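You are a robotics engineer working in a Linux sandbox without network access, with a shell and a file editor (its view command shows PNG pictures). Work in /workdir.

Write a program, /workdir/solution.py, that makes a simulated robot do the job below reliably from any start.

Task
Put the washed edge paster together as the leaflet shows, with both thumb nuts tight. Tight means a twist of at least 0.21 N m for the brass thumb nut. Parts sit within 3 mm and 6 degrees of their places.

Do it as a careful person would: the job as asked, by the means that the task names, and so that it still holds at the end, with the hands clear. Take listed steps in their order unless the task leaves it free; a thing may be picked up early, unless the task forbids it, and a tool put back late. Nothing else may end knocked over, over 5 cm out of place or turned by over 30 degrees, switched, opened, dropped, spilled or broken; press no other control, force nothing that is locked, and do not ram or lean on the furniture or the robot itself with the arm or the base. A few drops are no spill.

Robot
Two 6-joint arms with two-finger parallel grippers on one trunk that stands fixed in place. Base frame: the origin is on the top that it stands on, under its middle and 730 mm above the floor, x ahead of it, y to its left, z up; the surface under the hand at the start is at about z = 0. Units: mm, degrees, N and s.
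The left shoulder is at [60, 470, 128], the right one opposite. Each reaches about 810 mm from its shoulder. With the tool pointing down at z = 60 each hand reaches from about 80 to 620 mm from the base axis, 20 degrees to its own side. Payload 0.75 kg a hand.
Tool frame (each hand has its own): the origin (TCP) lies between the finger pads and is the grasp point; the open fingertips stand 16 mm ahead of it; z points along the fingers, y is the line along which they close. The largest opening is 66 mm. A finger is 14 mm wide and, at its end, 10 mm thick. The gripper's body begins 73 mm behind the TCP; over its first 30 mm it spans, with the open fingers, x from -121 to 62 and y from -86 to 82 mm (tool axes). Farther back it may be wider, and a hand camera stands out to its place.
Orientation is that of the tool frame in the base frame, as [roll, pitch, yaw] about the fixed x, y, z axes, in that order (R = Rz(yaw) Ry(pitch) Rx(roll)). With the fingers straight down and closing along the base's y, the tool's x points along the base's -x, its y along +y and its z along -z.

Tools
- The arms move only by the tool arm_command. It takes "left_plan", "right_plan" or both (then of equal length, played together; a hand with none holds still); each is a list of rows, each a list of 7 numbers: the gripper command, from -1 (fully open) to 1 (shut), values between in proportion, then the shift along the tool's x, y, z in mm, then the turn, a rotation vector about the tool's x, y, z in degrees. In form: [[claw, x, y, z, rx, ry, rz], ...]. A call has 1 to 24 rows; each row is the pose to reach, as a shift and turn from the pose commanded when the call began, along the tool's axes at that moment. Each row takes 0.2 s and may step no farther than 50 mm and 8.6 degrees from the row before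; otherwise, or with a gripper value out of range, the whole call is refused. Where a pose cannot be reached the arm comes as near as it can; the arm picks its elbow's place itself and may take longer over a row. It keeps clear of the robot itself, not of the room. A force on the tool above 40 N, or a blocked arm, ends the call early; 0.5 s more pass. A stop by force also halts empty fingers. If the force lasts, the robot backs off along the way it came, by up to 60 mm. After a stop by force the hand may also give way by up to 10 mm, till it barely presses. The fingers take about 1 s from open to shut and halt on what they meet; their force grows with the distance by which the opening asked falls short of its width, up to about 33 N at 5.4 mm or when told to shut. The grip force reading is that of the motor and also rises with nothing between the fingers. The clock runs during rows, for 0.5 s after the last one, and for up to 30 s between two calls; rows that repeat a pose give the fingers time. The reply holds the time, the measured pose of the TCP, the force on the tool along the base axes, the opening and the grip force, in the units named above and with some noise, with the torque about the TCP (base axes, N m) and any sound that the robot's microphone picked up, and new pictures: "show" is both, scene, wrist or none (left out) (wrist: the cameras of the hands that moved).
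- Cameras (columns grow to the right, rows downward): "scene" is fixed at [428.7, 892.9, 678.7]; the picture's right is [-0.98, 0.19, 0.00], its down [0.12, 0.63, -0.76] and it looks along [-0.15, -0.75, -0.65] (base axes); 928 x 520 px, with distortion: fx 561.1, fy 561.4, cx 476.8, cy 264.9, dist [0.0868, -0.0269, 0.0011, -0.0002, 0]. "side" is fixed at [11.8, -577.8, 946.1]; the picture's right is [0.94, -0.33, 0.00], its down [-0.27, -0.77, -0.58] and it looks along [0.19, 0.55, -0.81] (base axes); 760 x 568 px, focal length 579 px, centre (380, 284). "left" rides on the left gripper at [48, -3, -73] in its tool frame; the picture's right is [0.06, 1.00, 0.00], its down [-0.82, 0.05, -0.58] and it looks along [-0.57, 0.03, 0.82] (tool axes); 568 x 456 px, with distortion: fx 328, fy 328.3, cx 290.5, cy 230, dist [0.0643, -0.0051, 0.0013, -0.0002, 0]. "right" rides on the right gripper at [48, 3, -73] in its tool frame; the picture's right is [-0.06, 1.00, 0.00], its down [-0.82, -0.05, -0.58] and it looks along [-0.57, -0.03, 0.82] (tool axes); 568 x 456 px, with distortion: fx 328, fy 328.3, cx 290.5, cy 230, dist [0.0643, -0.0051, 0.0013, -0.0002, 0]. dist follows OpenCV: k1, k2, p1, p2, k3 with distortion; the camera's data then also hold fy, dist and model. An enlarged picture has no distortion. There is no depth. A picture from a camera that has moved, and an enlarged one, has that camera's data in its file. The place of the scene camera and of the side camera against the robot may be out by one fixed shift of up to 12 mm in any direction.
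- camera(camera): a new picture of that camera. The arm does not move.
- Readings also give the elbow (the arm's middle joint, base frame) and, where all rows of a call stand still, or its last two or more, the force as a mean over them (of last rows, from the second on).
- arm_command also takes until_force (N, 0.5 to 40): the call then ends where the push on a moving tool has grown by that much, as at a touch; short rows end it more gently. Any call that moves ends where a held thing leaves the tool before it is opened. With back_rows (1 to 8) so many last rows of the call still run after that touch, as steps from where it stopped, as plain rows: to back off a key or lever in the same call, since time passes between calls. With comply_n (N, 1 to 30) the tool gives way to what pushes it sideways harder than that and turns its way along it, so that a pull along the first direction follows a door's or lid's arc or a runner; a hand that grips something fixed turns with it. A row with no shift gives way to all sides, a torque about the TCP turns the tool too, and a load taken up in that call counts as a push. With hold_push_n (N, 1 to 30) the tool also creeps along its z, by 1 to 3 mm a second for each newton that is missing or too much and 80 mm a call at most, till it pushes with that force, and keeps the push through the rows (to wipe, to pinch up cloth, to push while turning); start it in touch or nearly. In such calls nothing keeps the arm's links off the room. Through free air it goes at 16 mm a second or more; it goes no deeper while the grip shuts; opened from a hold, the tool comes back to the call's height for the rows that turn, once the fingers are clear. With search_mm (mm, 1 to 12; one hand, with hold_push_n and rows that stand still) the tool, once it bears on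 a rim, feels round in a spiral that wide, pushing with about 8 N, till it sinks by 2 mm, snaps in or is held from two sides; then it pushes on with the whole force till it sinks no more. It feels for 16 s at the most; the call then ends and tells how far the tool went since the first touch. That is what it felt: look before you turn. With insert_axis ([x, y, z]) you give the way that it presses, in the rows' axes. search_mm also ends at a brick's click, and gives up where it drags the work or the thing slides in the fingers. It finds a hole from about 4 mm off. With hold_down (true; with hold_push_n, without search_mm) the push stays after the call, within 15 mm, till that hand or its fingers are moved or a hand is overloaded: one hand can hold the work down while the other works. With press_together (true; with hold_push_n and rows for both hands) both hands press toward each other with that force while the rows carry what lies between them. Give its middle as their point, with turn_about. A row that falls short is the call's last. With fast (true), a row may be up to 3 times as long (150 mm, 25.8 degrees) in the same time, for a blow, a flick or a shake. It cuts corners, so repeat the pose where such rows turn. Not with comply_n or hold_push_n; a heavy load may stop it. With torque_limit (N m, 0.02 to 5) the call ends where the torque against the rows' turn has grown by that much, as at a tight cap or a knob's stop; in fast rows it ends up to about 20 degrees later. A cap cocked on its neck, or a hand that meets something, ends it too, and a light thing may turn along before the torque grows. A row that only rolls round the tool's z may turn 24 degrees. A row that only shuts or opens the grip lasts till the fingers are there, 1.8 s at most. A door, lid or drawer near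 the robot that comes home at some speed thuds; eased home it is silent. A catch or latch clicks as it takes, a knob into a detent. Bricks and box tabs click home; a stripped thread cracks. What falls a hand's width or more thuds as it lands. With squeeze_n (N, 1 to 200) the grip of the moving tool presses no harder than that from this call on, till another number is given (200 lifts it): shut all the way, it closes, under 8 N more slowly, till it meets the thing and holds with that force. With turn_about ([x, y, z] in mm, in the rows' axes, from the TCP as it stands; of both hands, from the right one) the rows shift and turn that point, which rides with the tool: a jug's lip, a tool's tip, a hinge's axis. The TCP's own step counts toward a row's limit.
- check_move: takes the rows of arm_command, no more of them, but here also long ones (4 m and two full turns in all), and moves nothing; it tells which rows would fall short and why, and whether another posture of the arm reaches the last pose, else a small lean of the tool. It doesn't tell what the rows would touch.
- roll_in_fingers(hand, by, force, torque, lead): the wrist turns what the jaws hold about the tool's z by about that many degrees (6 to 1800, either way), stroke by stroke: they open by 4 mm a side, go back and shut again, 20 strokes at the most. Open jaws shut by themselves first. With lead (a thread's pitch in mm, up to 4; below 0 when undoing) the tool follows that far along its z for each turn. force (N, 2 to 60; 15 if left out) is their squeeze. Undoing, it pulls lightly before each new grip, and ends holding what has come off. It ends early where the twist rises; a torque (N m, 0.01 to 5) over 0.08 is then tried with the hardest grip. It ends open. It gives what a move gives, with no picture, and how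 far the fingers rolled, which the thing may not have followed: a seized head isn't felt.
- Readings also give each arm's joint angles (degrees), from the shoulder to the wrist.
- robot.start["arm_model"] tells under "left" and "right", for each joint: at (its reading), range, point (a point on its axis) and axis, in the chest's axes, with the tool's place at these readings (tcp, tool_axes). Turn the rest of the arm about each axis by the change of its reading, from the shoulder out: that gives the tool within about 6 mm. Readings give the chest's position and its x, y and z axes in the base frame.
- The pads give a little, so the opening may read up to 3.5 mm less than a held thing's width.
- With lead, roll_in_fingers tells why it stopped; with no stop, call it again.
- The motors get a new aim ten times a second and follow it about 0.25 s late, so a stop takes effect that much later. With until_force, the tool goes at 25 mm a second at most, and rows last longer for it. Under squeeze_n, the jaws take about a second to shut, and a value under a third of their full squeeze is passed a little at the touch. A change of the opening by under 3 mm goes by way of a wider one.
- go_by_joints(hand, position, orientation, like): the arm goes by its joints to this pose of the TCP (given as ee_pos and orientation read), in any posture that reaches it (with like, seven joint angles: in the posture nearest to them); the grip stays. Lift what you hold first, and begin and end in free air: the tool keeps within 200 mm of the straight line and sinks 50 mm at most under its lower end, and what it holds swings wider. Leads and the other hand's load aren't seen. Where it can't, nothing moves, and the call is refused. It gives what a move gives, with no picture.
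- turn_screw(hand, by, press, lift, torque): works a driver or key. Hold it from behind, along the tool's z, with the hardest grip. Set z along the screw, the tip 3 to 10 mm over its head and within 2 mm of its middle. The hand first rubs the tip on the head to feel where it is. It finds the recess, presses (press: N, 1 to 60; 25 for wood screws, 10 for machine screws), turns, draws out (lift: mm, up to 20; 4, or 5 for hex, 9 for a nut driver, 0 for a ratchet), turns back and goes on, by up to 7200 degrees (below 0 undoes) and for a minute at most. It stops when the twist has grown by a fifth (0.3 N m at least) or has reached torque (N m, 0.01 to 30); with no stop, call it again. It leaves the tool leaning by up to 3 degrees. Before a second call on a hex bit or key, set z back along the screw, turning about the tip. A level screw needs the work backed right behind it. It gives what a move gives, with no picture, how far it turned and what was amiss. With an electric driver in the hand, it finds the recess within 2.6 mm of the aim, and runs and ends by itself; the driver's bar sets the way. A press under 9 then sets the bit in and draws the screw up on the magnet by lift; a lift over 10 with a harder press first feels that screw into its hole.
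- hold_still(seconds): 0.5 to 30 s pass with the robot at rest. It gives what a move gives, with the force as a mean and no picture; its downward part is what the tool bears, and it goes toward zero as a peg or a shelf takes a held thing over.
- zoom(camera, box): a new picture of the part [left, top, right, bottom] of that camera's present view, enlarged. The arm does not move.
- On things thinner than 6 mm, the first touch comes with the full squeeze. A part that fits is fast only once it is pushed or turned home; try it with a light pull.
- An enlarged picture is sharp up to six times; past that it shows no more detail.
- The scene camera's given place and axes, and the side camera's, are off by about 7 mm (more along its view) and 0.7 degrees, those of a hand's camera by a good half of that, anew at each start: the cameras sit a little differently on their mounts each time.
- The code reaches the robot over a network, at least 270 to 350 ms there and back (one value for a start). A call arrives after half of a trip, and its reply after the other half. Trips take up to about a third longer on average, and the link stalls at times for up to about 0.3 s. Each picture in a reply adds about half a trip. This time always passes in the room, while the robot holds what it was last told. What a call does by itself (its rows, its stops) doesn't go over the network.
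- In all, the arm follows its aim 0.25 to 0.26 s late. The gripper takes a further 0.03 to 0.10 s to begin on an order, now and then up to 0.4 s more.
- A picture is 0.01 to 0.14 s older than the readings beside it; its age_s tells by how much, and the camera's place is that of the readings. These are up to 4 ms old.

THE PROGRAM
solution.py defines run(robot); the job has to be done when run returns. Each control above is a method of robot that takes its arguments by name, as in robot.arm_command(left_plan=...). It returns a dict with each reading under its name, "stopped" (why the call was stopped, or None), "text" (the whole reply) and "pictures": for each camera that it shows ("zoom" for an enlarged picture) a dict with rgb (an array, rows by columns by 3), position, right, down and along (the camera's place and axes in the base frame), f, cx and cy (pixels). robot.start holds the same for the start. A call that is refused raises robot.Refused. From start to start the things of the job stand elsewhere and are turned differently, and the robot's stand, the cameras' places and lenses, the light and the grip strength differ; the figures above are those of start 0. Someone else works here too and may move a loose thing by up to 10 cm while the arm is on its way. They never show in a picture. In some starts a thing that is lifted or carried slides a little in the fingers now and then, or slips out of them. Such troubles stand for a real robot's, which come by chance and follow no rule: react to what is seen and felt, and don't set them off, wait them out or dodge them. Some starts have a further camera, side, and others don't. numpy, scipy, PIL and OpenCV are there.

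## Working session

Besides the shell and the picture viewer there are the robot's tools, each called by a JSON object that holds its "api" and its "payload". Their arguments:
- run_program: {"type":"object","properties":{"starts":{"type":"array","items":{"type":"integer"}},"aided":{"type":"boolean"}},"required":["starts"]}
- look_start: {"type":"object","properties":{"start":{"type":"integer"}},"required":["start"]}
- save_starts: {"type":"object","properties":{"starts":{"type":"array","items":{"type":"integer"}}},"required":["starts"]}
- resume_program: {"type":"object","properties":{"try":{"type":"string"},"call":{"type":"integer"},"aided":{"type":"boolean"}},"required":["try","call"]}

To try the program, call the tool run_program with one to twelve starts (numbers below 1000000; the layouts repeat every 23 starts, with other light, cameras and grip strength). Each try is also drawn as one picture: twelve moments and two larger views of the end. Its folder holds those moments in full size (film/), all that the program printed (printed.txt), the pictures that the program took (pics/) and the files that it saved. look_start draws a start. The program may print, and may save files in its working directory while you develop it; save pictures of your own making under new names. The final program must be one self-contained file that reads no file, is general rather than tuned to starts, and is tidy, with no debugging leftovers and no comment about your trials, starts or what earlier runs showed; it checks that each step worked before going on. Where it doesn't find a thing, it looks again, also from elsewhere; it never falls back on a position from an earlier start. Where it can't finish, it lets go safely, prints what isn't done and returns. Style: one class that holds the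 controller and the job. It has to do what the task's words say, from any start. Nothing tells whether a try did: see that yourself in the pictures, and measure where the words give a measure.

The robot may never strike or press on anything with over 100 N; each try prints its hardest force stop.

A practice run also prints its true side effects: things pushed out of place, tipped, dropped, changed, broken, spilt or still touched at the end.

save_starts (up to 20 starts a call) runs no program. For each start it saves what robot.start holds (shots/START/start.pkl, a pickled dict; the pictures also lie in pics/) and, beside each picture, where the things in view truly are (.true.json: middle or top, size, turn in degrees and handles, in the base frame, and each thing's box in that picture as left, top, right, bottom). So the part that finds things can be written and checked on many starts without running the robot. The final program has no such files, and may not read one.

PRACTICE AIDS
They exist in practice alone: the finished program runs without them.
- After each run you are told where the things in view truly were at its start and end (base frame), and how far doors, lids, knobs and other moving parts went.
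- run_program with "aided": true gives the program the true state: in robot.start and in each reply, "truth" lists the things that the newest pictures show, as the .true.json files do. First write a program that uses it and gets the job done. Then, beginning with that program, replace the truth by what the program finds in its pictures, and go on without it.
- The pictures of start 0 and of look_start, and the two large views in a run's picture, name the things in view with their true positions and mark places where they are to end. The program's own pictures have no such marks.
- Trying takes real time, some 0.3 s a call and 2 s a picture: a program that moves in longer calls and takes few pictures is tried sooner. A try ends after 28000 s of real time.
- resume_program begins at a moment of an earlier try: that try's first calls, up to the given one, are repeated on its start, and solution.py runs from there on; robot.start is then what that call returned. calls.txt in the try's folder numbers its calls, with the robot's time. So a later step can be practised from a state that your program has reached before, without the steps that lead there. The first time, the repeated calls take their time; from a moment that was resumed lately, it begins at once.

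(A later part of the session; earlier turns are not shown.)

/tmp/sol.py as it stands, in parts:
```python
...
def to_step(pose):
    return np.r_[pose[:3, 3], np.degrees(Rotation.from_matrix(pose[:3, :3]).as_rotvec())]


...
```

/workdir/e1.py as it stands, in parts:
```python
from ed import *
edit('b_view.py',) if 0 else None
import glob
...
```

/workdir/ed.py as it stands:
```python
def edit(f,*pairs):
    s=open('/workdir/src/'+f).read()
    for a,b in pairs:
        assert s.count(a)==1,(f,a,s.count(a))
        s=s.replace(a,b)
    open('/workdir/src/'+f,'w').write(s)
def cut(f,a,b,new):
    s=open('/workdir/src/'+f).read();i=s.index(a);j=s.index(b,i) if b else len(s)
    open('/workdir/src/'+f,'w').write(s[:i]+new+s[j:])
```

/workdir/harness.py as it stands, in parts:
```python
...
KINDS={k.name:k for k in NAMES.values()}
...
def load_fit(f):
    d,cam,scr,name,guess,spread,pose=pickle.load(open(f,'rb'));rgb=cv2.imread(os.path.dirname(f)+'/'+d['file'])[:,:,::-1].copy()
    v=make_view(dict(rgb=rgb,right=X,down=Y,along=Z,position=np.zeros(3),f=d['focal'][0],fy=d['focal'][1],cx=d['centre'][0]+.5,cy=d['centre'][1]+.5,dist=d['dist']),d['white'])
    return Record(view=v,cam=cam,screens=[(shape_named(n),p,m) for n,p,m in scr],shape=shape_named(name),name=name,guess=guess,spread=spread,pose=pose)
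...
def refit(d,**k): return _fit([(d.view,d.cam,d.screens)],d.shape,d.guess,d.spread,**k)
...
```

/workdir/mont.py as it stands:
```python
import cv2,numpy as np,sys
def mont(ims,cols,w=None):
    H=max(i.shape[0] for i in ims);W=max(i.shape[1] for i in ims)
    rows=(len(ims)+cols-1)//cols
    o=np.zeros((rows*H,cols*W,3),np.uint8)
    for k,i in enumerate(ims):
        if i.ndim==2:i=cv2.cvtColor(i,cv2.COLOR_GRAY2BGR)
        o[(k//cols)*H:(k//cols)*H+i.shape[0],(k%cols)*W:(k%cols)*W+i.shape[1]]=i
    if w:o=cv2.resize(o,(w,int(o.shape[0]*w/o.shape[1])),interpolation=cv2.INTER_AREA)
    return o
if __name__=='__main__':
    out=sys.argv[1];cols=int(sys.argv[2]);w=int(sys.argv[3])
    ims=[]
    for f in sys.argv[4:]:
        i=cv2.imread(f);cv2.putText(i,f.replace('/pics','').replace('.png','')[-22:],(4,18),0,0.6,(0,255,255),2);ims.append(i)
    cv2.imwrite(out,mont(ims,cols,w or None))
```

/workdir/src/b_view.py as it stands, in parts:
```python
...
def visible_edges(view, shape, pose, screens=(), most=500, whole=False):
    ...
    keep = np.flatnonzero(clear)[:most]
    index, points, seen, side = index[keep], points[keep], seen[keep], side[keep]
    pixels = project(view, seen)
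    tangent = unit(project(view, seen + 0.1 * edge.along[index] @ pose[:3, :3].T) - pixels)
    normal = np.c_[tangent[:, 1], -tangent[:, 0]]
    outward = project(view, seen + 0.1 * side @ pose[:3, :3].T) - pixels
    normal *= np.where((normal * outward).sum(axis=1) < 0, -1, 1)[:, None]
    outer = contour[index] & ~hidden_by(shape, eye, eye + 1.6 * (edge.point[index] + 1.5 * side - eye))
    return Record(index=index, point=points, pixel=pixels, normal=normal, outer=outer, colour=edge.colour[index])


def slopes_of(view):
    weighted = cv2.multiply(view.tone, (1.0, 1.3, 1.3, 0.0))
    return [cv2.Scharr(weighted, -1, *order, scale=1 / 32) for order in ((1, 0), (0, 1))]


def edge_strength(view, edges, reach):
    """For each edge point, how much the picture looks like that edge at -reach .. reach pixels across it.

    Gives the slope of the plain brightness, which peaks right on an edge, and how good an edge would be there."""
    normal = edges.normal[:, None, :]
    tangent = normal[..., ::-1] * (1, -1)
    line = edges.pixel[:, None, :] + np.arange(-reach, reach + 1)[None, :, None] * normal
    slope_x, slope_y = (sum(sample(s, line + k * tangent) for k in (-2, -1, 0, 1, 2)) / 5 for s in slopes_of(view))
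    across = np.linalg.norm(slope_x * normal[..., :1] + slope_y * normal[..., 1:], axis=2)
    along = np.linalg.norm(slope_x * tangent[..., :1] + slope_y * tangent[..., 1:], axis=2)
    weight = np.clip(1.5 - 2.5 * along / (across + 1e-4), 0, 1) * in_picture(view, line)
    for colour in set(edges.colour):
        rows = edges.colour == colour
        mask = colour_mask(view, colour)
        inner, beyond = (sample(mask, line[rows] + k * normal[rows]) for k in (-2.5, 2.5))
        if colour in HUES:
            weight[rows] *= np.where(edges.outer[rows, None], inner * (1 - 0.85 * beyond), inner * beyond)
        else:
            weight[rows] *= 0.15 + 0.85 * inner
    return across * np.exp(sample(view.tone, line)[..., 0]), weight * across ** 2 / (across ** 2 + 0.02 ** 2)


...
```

View /workdir/v/a.jpg

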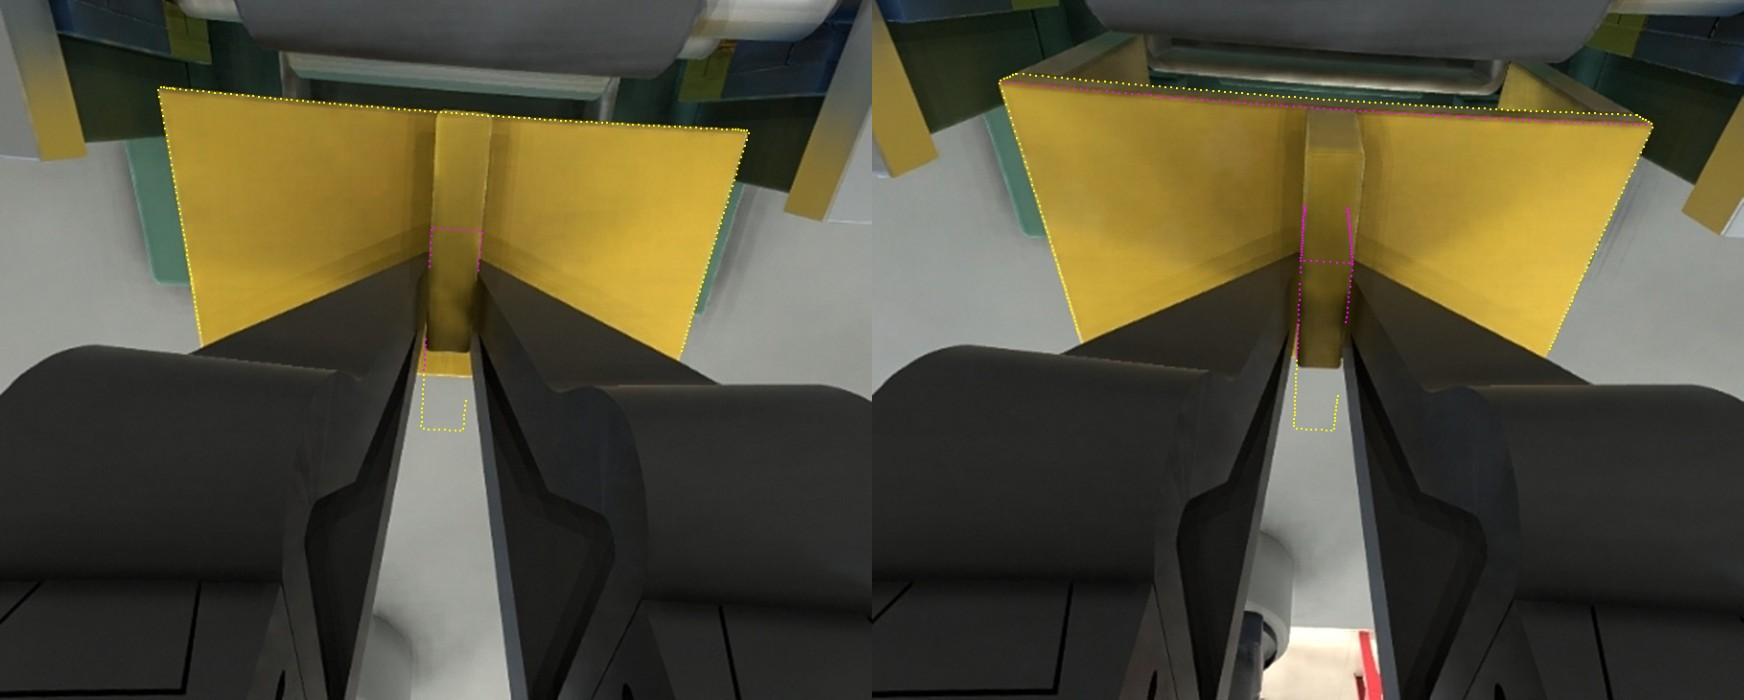

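```bash
cd /workdir; export OMP_NUM_THREADS=1; for r in runs/04[015]* runs/05[45]*; do echo -n "${r#runs/} "; grep -m1 "^  feed table:.*@" $r/log.txt | cut -c14-110; done | sed 's/@\[[^]]*\]//g' | paste - - - ; cat > t57.py <<'E'
exec(open('/workdir/harness.py').read())
import re
name=sys.argv[1];kind=KINDS[name];flip=eval(sys.argv[2])
for r in sorted(glob.glob('runs/04[015]*')+glob.glob('runs/05[45]*')):
    out=[]
    for m in re.finditer(r'\[(\d+)\]\[(\d+)\]  '+name+':',open(r+'/log.txt').read()):
        d=load_fit(f'{r}/f/fit{int(m[1]):03d}.pkl');a=refit(d);d.guess=d.guess@flip;b=refit(d)
        out.append(f'{a.support:.2f}/{b.support:.2f}')
    print(r[5:],*out,end=' | ',flush=True)
E
python3 t57.py "feed table" "turn(Z,180)"
```

```text
040_start102  0.88 0.58 0.13	040_start108  0.84 0.48 0.20	040_start113  0.83 0.58 0.16
040_start114  0.84 0.50 0.17	040_start117  0.73 0.42	040_start92  0.89 0.54 0.11
040_start95  0.83 0.56 0.17	040_start96  0.72 0.55 0.07	041_start100  0.81 0.56 0.27
041_start103  0.85 0.48 0.22	041_start104  0.86 0.57 0.16	041_start106  0.87 0.66 0.11
041_start122  0.82 0.51 0.12	041_start93  0.83 0.53 0.16	041_start97  0.84 0.56 0.17
041_start98  0.86 0.66 0.18	045_start123  0.88 0.55 0.12	045_start124  0.88 0.63 0.19
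045_start125  0.84 0.52 0.17	045_start126  0.84 0.48 0.22	045_start127  0.86 0.60 0.25
045_start128  0.83 0.46 0.14	045_start129  0.90 0.69 0.20	045_start130  0.88 0.55 0.16
054_start131  0.78 0.49 0.28	054_start132  0.83 0.54 0.20	054_start133  0.73 0.52 0.17
054_start134  0.85 0.69 0.21	054_start135  0.69 0.47 0.23	054_start136  0.79 0.50 0.15
054_start137  0.85 0.47 0.17	054_start138  0.90 0.56 0.21	055_start139  0.86 0.53 0.13
055_start140  0.79 0.58 0.18	055_start141  0.80 0.58 0.34	055_start142  0.85 0.57 0.08
055_start143  0.82 0.46 0.36	055_start144  0.81 0.79 0.43	055_start145  0.79 0.54 0.29
055_start146  0.82 0.55 0.18	055_start147  0.86 0.67 0.08	055_start148  0.85 0.55 0.11
040_start102 0.96/0.84 | 040_start108 0.97/0.91 | 040_start113 0.97/0.68 | 040_start114 0.97/0.92 | 040_start117 0.79/0.66 | 040_start92 0.84/0.68 | 040_start95 0.79/0.67 0.81/0.70 | 040_start96 0.97/0.90 | 041_start100 0.97/0.68 0.81/0.68 | 041_start103 0.94/0.81 | 041_start104 0.98/0.85 0.82/0.69 | 041_start106 0.85/0.67 0.97/0.91 0.95/0.88 | 041_start122 | 041_start93 0.81/0.67 | 041_start97 0.97/0.91 | 041_start98 0.81/0.63 | 045_start123 0.79/0.55 0.83/0.67 | 045_start124 0.00/0.00 0.77/0.64 | 045_start125 0.95/0.81 | 045_start126 0.92/0.84 | 045_start127 0.96/0.82 0.93/0.81 | 045_start128 0.85/0.59 0.97/0.73 | 045_start129 | 045_start130 0.83/0.58 0.85/0.74 | 054_start131 0.79/0.51 0.80/0.50 | 054_start132 0.76/0.71 0.84/0.70 | 054_start133 0.80/0.54 0.80/0.67 | 054_start134 0.97/0.94 | 054_start135 0.95/0.39 0.83/0.66 | 054_start136 0.84/0.67 | 054_start137 0.97/0.76 | 054_start138 0.82/0.68 | 055_start139 0.83/0.69 | 055_start140 0.81/0.69 | 055_start141 0.86/0.69 0.95/0.48 0.00/0.00 0.89/0.59 0.91/0.49 0.84/0.72 | 055_start142 0.96/0.90 | 055_start143 0.96/0.87 | 055_start144 0.88/0.97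 0.88/0.98 0.86/0.98 0.88/0.98 0.88/0.97 | 055_start145 0.84/0.70 | 055_start146 0.79/0.66 0.82/0.69 | 055_start147 0.00/0.00 0.74/0.40 0.97/0.82 | 055_start148 0.92/0.80 | 
```

```bash
cd /workdir; export OMP_NUM_THREADS=1; python3 t57.py wiper "turned_about(np.array([0,5.,0]),Z,180)" | sed 's/0[0-9][0-9]_start//g'; echo; cat > t58.py <<'E'
exec(open('/workdir/harness.py').read())
import re
out=[]
for r in sorted(glob.glob('runs/04[015]*')+glob.glob('runs/05[45]*')):
    for m in re.finditer(r'\[(\d+)\]\[(\d+)\][\[\]\d]*  (held |seated |)(thumb nut|brass bearing):',open(r+'/log.txt').read()):
        if m[4]=='brass bearing' and m[3]!='held ': continue
        row=[r[5:],int(m[1]),m[3]+m[4]]
        for n in (m[1],m[2]):
            d=load_fit(f'{r}/f/fit{int(n):03d}.pkl');a=refit(d);row+=[a.support,to_step(inv(d.guess)@a.pose),a.pose]
        out.append(row)
pickle.dump(out,open(sys.argv[1],'wb'))
E
time python3 t58.py nut0.pkl
```

```text
102 0.95/0.46 | 108 0.98/0.48 | 113 0.97/0.44 | 114 0.97/0.49 | 117 0.86/0.45 | 92 0.93/0.40 | 95 0.97/0.54 0.97/0.44 | 96 0.95/0.38 | 100 0.72/0.48 0.87/0.37 0.96/0.56 | 103 0.96/0.45 | 104 0.97/0.54 0.97/0.47 | 106 0.74/0.44 0.66/0.41 0.96/0.46 | 122 | 93 0.90/0.45 | 97 0.93/0.46 | 98 0.95/0.45 | 123 0.71/0.48 0.89/0.35 0.96/0.57 | 124 | 125 0.95/0.46 | 126 0.52/0.36 0.97/0.44 | 127 0.97/0.47 0.96/0.45 | 128 0.90/0.56 | 129 0.79/0.53 0.71/0.39 | 130 0.90/0.44 | 131 0.95/0.46 | 132 0.96/0.44 | 133 0.93/0.45 0.96/0.47 | 134 0.97/0.45 | 135 0.81/0.41 0.96/0.49 | 136 0.97/0.32 | 137 0.98/0.47 | 138 0.96/0.46 | 139 0.96/0.45 | 140 0.91/0.46 | 141 0.89/0.51 0.97/0.45 | 142 0.97/0.46 | 143 0.96/0.45 | 144 | 145 0.96/0.45 | 146 0.72/0.47 0.87/0.32 0.97/0.48 | 147 0.96/0.49 | 148 0.95/0.48 | 
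real	2m47.509s
user	2m45.706s
sys	0m0.380s
```

```bash
cd /workdir; export OMP_NUM_THREADS=1; python3 - <<'E'
from ed import *
edit('b_view.py',('''    return Record(index=index, point=points, pixel=pixels, normal=normal, outer=outer, colour=edge.colour[index])
''','''    # A face seen at a grazing angle mirrors what is behind it, and a hole shows it: their colour is not to be trusted.
    one_sided = (crease & ((np.minimum(face_a, face_b) < 0.4) | edge.rim))[index]
    return Record(index=index, point=points, pixel=pixels, normal=normal, outer=outer, one_sided=one_sided,
                  colour=edge.colour[index])
'''),
('''            weight[rows] *= np.where(edges.outer[rows, None], inner * (1 - 0.85 * beyond), inner * beyond)
''','''            within = np.where(edges.one_sided[rows, None], np.maximum(inner, beyond), inner * beyond)
            weight[rows] *= np.where(edges.outer[rows, None], inner * (1 - 0.85 * beyond), within)
'''))
E
python3 t58.py nut1.pkl; cat > t59.py <<'E'
import pickle,numpy as np,sys
np.set_printoptions(precision=1,suppress=True,linewidth=170)
A,B=[pickle.load(open(f,'rb')) for f in sys.argv[1:3]]
def ch(r): return (r[6],r[7],1) if r[6]>r[3]+0.12 else (r[3],r[4],0)
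for name in sorted({r[2] for r in A}):
    for D in (A,B):
        R=[r for r in D if r[2]==name and r[6]>0.3];s=np.array([ch(r)[0] for r in R]);st=np.array([ch(r)[1] for r in R]);w=np.array([r[7] for r in R])
        print(f'{name:20}',len(R),'support p5/p50',np.percentile(s,[5,50]).round(2).tolist(),'slipped',sum(ch(r)[2] for r in R),'step p90',np.percentile(np.linalg.norm(st[:,:3],axis=1),90).round(2),np.percentile(np.linalg.norm(st[:,3:5],axis=1),90).round(2),'wide p90',np.percentile(np.linalg.norm(w[:,:3],axis=1),90).round(2))
for a,b in zip(A,B):
    if np.linalg.norm((ch(a)[1]-ch(b)[1])[:3])>1.5: print(a[:3],f'{a[3]:.2f}/{a[6]:.2f}',ch(a)[1],f'{b[3]:.2f}/{b[6]:.2f}',ch(b)[1])
E
python3 t59.py nut0.pkl nut1.pkl
```

```text
held brass bearing   280 support p5/p50 [0.62, 0.76] slipped 2 step p90 1.36 0.83 wide p90 1.5
held brass bearing   280 support p5/p50 [0.64, 0.77] slipped 2 step p90 1.36 0.86 wide p90 1.53
held thumb nut       275 support p5/p50 [0.63, 0.84] slipped 2 step p90 1.15 1.44 wide p90 1.61
held thumb nut       274 support p5/p50 [0.73, 0.86] slipped 3 step p90 1.17 1.56 wide p90 1.6
seated thumb nut     175 support p5/p50 [0.65, 0.75] slipped 8 step p90 2.72 2.14 wide p90 4.03
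seated thumb nut     175 support p5/p50 [0.77, 0.84] slipped 5 step p90 2.36 2.43 wide p90 3.87
thumb nut            105 support p5/p50 [0.73, 0.82] slipped 15 step p90 4.61 7.32 wide p90 4.72
thumb nut            105 support p5/p50 [0.8, 0.88] slipped 14 step p90 4.23 6.17 wide p90 4.77
['040_start108', 175, 'held thumb nut'] 0.06/0.37 [ -0.1   8.2 -15.2   7.2   0.4  -0. ] 0.07/0.24 [-0.2  7.5 -3.8 12.1  0.1 -0.3]
['040_start108', 185, 'thumb nut'] 0.66/0.79 [  0.3  -3.7  -3.4 -10.2  -1.1  -0.8] 0.78/0.88 [-0.2 -0.2 -1.1 -0.2  0.2 -0.4]
['040_start108', 207, 'thumb nut'] 0.61/0.94 [-1.7  0.4 -0.6  2.3  2.8 -1.1] 0.81/0.99 [-0.8 -2.2 -1.4 -6.3 -0.3 -1.2]
['040_start108', 209, 'held thumb nut'] 0.49/0.60 [-0.1 -0.9 -0.8  1.4  0.  -0.1] 0.75/0.81 [ 0.  -2.7 -0.  -9.1  0.   0. ]
['040_start108', 219, 'held thumb nut'] 0.60/0.64 [ 0.1 -0.4 -1.6  0.2  0.1  0. ] 0.80/0.84 [ 0.1 -1.5  0.  -9.6 -0.2  0. ]
['040_start108', 223, 'held thumb nut'] 0.62/0.62 [ 0.1 -0.4 -0.6 -0.7  0.  -0. ] 0.77/0.82 [ 0.1 -1.1  1.2 -9.3 -0.3 -0. ]
['045_start123', 201, 'seated thumb nut'] 0.75/0.92 [-1.8 -2.  -1.9 -4.3  5.7 -1.8] 0.80/0.92 [-0.5 -0.6 -0.7 -0.3  1.4 -0.1]
['054_start135', 185, 'seated thumb nut'] 0.66/0.91 [  0.2  -4.8  -3.6 -11.6  -0.2   0.4] 0.80/0.90 [ 0.3 -1.9 -2.2 -3.5  0.1 -0.6]
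['054_start138', 125, 'thumb nut'] 0.76/0.95 [-4.4  1.9 -2.9  2.1  9.6 -2.6] 0.88/0.97 [-1.   0.7 -0.  -0.   0.2 -1.6]
['055_start143', 205, 'held thumb nut'] 0.42/0.52 [ 0.1 -0.   0.1 -0.2 -0.1 -0. ] 0.56/0.78 [ -0.1  -4.2  -2.7 -11.6   0.3  -0.1]
['055_start143', 241, 'thumb nut'] 0.64/0.69 [-1.1 -1.7  0.8 -0.3  2.2  0. ] 0.64/0.76 [-0.9 -5.1  1.1  1.2  2.4  1.9]
['055_start147', 229, 'seated thumb nut'] 0.74/0.89 [-3.9  5.4 -7.  10.8  6.6 -0.5] 0.84/0.95 [-0.9  0.9 -1.8  0.8  0.8 -0.2]
```

```bash
cd /workdir; export OMP_NUM_THREADS=1; cat >> t59.py <<'E'
for name in sorted({r[2] for r in A}):
    for D in (A,B):
        R=[r for r in D if r[2]==name and r[6]>0.3];w=np.array([np.linalg.norm(r[7][3:5]) for r in R]);d=np.array([r[6]-r[3] for r in R])
        print(f'{name:20} wide tilt >6:',(w>6).sum(),'>3:',(w>3).sum(),'gain when >6',np.sort(d[w>6])[::-1][:12].round(2).tolist())
E
python3 - <<'E'
from ed import *
cut('b_view.py','    # A face seen at a grazing','def slopes_of','''    # A face seen at a grazing angle mirrors what is behind it, and a hole shows it: their colour is not to be trusted.
    glossy = (sharp & (np.where(contour, np.maximum(face_a, face_b), np.minimum(face_a, face_b)) < 0.4) | edge.rim)[index]
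    return Record(index=index, point=points, pixel=pixels, normal=normal, outer=outer, glossy=glossy,
                  colour=edge.colour[index])


''')
edit('b_view.py',('''            within = np.where(edges.one_sided[rows, None], np.maximum(inner, beyond), inner * beyond)
            weight[rows] *= np.where(edges.outer[rows, None], inner * (1 - 0.85 * beyond), within)
''','''            glossy = edges.glossy[rows, None]
            weight[rows] *= np.where(edges.outer[rows, None], np.maximum(inner, 0.6 * glossy) * (1 - 0.85 * beyond),
                                     np.where(glossy, np.maximum(inner, beyond), inner * beyond))
'''))
E
python3 t58.py nut2.pkl; python3 t59.py nut0.pkl nut2.pkl;  python3 t59.py nut0.pkl nut1.pkl | tail -8 | sed -n '2p;4p;6p;8p'
```

```text
held brass bearing   280 support p5/p50 [0.62, 0.76] slipped 2 step p90 1.36 0.83 wide p90 1.5
held brass bearing   280 support p5/p50 [0.74, 0.81] slipped 2 step p90 1.4 0.73 wide p90 1.54
held thumb nut       275 support p5/p50 [0.63, 0.84] slipped 2 step p90 1.15 1.44 wide p90 1.61
held thumb nut       275 support p5/p50 [0.76, 0.88] slipped 2 step p90 1.17 1.54 wide p90 1.54
seated thumb nut     175 support p5/p50 [0.65, 0.75] slipped 8 step p90 2.72 2.14 wide p90 4.03
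seated thumb nut     175 support p5/p50 [0.83, 0.9] slipped 0 step p90 1.94 2.05 wide p90 3.27
thumb nut            105 support p5/p50 [0.73, 0.82] slipped 15 step p90 4.61 7.32 wide p90 4.72
thumb nut            105 support p5/p50 [0.83, 0.9] slipped 11 step p90 3.48 5.1 wide p90 4.57
['040_start108', 173, 'thumb nut'] 0.63/0.90 [  0.   -4.   -3.6 -11.7  -2.1  -1.1] 0.84/0.89 [-0.7 -0.  -1.1 -0.4  0.1 -3.6]
['040_start108', 175, 'held thumb nut'] 0.06/0.37 [ -0.1   8.2 -15.2   7.2   0.4  -0. ] 0.07/0.31 [-0.1 14.7 -6.1 11.5 -0.2 -0.1]
['040_start108', 185, 'thumb nut'] 0.66/0.79 [  0.3  -3.7  -3.4 -10.2  -1.1  -0.8] 0.85/0.87 [-0.2 -0.2 -1.1 -0.2  0.2 -0.4]
['040_start108', 207, 'thumb nut'] 0.61/0.94 [-1.7  0.4 -0.6  2.3  2.8 -1.1] 0.86/0.99 [-0.8 -2.2 -1.4 -6.2 -0.3 -1.2]
['040_start108', 209, 'held thumb nut'] 0.49/0.60 [-0.1 -0.9 -0.8  1.4  0.  -0.1] 0.84/0.84 [-0.  -0.5  1.2 -3.   0.1 -0. ]
['040_start108', 219, 'held thumb nut'] 0.60/0.64 [ 0.1 -0.4 -1.6  0.2  0.1  0. ] 0.79/0.83 [ 0.1  0.7  1.3 -3.9 -0.3 -0. ]
['040_start108', 223, 'held thumb nut'] 0.62/0.62 [ 0.1 -0.4 -0.6 -0.7  0.  -0. ] 0.78/0.82 [  0.   -1.2   1.4 -10.1  -0.2  -0. ]
['040_start108', 229, 'seated thumb nut'] 0.82/0.93 [ 0.6 -2.4 -2.3 -4.8  0.1  0. ] 0.82/0.94 [ 0.5 -0.2 -0.1 -0.3 -0.6  0.2]
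['040_start95', 203, 'seated thumb nut'] 0.64/0.96 [-0.4 -3.4 -2.5 -9.4  1.3  0.6] 0.90/0.97 [-0.3 -0.6 -0.8 -1.4  1.1  0.1]
['041_start104', 205, 'seated thumb nut'] 0.68/0.93 [  0.1  -5.2  -3.  -13.4   1.5   1.6] 0.89/0.88 [ 0.4 -1.  -0.7 -1.8  0.2 -1.2]
['041_start104', 227, 'seated thumb nut'] 0.65/0.94 [ -0.3  -5.2  -3.5 -12.4   1.1  -1.2] 0.87/0.87 [-0.4 -1.1 -1.1 -1.2  1.7 -0.1]
['041_start97', 191, 'thumb nut'] 0.72/0.93 [ -1.2  -4.4  -2.1 -10.1   0.4   0.7] 0.92/0.99 [-1.1 -0.9 -0.   0.   0.1 -1.7]
['045_start123', 201, 'seated thumb nut'] 0.75/0.92 [-1.8 -2.  -1.9 -4.3  5.7 -1.8] 0.81/0.92 [-0.4 -0.9 -0.9 -1.4  0.8 -0.1]
['045_start124', 173, 'thumb nut'] 0.00/0.00 [0. 0. 0. 0. 0. 0.] 0.01/0.01 [ 2.7  2.7  0.   0.  -0.   0.5]
['054_start133', 185, 'seated thumb nut'] 0.70/0.94 [ 0.3  5.  -2.8 13.  -1.7  1.8] 0.88/0.88 [-0.2  1.  -0.6  1.9 -0.1 -0. ]
['054_start135', 185, 'seated thumb nut'] 0.66/0.91 [  0.2  -4.8  -3.6 -11.6  -0.2   0.4] 0.84/0.85 [-0.1 -1.1 -1.2 -2.   1.  -0.5]
['054_start138', 125, 'thumb nut'] 0.76/0.95 [-4.4  1.9 -2.9  2.1  9.6 -2.6] 0.99/0.99 [-1.   0.8 -0.1  0.   0.2 -1.6]
['055_start143', 215, 'seated thumb nut'] 0.00/0.00 [0. 0. 0. 0. 0. 0.] 0.12/0.12 [ 1.7  0.3 -0.3 -0.2  0.5 -0.2]
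['055_start147', 221, 'seated thumb nut'] 0.64/0.96 [-0.4 -4.  -3.6 -8.8 -0.1 -0.2] 0.88/0.97 [ 0.1 -0.8 -1.1 -0.5 -1.2  0.3]
['055_start147', 229, 'seated thumb nut'] 0.74/0.89 [-3.9  5.4 -7.  10.8  6.6 -0.5] 0.84/0.95 [-0.8  0.9 -1.8  0.7  0.8 -0.3]
held brass bearing   wide tilt >6: 2 >3: 7 gain when >6 [0.009999999776482582, 0.009999999776482582]
held brass bearing   wide tilt >6: 2 >3: 7 gain when >6 [0.0, -0.009999999776482582]
held thumb nut       wide tilt >6: 12 >3: 23 gain when >6 [0.3100000023841858, 0.10000000149011612, 0.07999999821186066, 0.05999999865889549, 0.05000000074505806, 0.05000000074505806, 0.03999999910593033, 0.03999999910593033, 0.019999999552965164, 0.019999999552965164, 0.019999999552965164, 0.009999999776482582]
held thumb nut       wide tilt >6: 11 >3: 21 gain when >6 [0.23999999463558197, 0.07999999821186066, 0.05999999865889549, 0.05000000074505806, 0.05000000074505806, 0.03999999910593033, 0.03999999910593033, 0.03999999910593033, 0.019999999552965164, 0.009999999776482582, 0.009999999776482582]
seated thumb nut     wide tilt >6: 13 >3: 35 gain when >6 [0.3199999928474426, 0.3100000023841858, 0.28999999165534973, 0.25, 0.25, 0.23999999463558197, 0.17000000178813934, 0.1599999964237213, 0.10999999940395355, 0.07999999821186066, 0.07000000029802322, 0.05999999865889549]
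seated thumb nut     wide tilt >6: 9 >3: 30 gain when >6 [0.11999999731779099, 0.10999999940395355, 0.10999999940395355, 0.10000000149011612, 0.07999999821186066, 0.07999999821186066, 0.07000000029802322, 0.05000000074505806, 0.009999999776482582]
thumb nut            wide tilt >6: 13 >3: 29 gain when >6 [0.33000001311302185, 0.30000001192092896, 0.28999999165534973, 0.2800000011920929, 0.25999999046325684, 0.25999999046325684, 0.25, 0.25, 0.20999999344348907, 0.20999999344348907, 0.20999999344348907, 0.1899999976158142]
thumb nut            wide tilt >6: 11 >3: 31 gain when >6 [0.23999999463558197, 0.2199999988079071, 0.20999999344348907, 0.18000000715255737, 0.1599999964237213, 0.14000000059604645, 0.12999999523162842, 0.12999999523162842, 0.12999999523162842, 0.11999999731779099, 0.07999999821186066]
held brass bearing   wide tilt >6: 2 >3: 6 gain when >6 [0.009999999776482582, 0.009999999776482582]
held thumb nut       wide tilt >6: 13 >3: 23 gain when >6 [0.23000000417232513, 0.17000000178813934, 0.10000000149011612, 0.07000000029802322, 0.05999999865889549, 0.05000000074505806, 0.05000000074505806, 0.05000000074505806, 0.05000000074505806, 0.05000000074505806, 0.03999999910593033, 0.019999999552965164]
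seated thumb nut     wide tilt >6: 15 >3: 49 gain when >6 [0.1899999976158142, 0.1599999964237213, 0.15000000596046448, 0.12999999523162842, 0.11999999731779099, 0.11999999731779099, 0.10000000149011612, 0.10000000149011612, 0.07000000029802322, 0.07000000029802322, 0.05000000074505806, 0.019999999552965164]
thumb nut            wide tilt >6: 14 >3: 36 gain when >6 [0.25, 0.2199999988079071, 0.20999999344348907, 0.20000000298023224, 0.1899999976158142, 0.18000000715255737, 0.18000000715255737, 0.1599999964237213, 0.1599999964237213, 0.1599999964237213, 0.14000000059604645, 0.12999999523162842]
```

```bash
cd /workdir; ls; wc -l src/*.py; cat solution.py; grep -n "glossy" src/*.py
```

```text
__pycache__
build.py
cases.py
cm_sets.pkl
dev.py
dims.py
drops.py
e1.py
e2.py
e3.py
e4.py
e5.py
e6.py
ed.py
ex.py
fv.py
harness.py
lay.py
lay.txt
lg.sh
lint.py
lock
mc.py
mc3.txt
mcv.py
mem.txt
mont.py
nut0.pkl
nut1.pkl
nut2.pkl
o1.txt
o2.txt
old
p1.py
p2.py
p3.py
p4.py
pics
pk.py
runs
shots
slides.py
sm.py
solution.py
src
start0
stub.py
sv.py
t1.py
t10.py
t11.py
t12.py
t13.py
t14.py
t15.py
t16.py
t17.py
t18.py
t19.py
t2.py
t20.py
t21.py
t22.py
t23.py
t24.py
t25.py
t3.py
t30.py
t31.py
t32.py
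t33.py
t34.py
t35.py
t36.py
t37.py
t38.py
t39.py
t4.py
t40.py
t41.py
t42.py
t43.py
t44.py
t45.py
t46.py
t47.py
t48.py
t49.py
t5.py
t50.py
t51.py
t52.py
t53.py
t54.py
t55.py
t56.py
t57.py
t58.py
t59.py
t6.py
t7.py
t8.py
t9.py
tw.py
v
   188 src/a_geom.py
   266 src/b_view.py
   249 src/c_models.py
   170 src/d_arm.py
   432 src/e_plan.py
   295 src/f_find.py
   907 src/g_job.py
  2507 total
exec(open('/workdir/harness.py').read())
def run(robot): drive(robot)
src/b_view.py:120:    glossy = (sharp & (np.where(contour, np.maximum(face_a, face_b), np.minimum(face_a, face_b)) < 0.4) | edge.rim)[index]
src/b_view.py:121:    return Record(index=index, point=points, pixel=pixels, normal=normal, outer=outer, glossy=glossy,
src/b_view.py:146:            glossy = edges.glossy[rows, None]
src/b_view.py:147:            weight[rows] *= np.where(edges.outer[rows, None], np.maximum(inner, 0.6 * glossy) * (1 - 0.85 * beyond),
src/b_view.py:148:                                     np.where(glossy, np.maximum(inner, beyond), inner * beyond))
```

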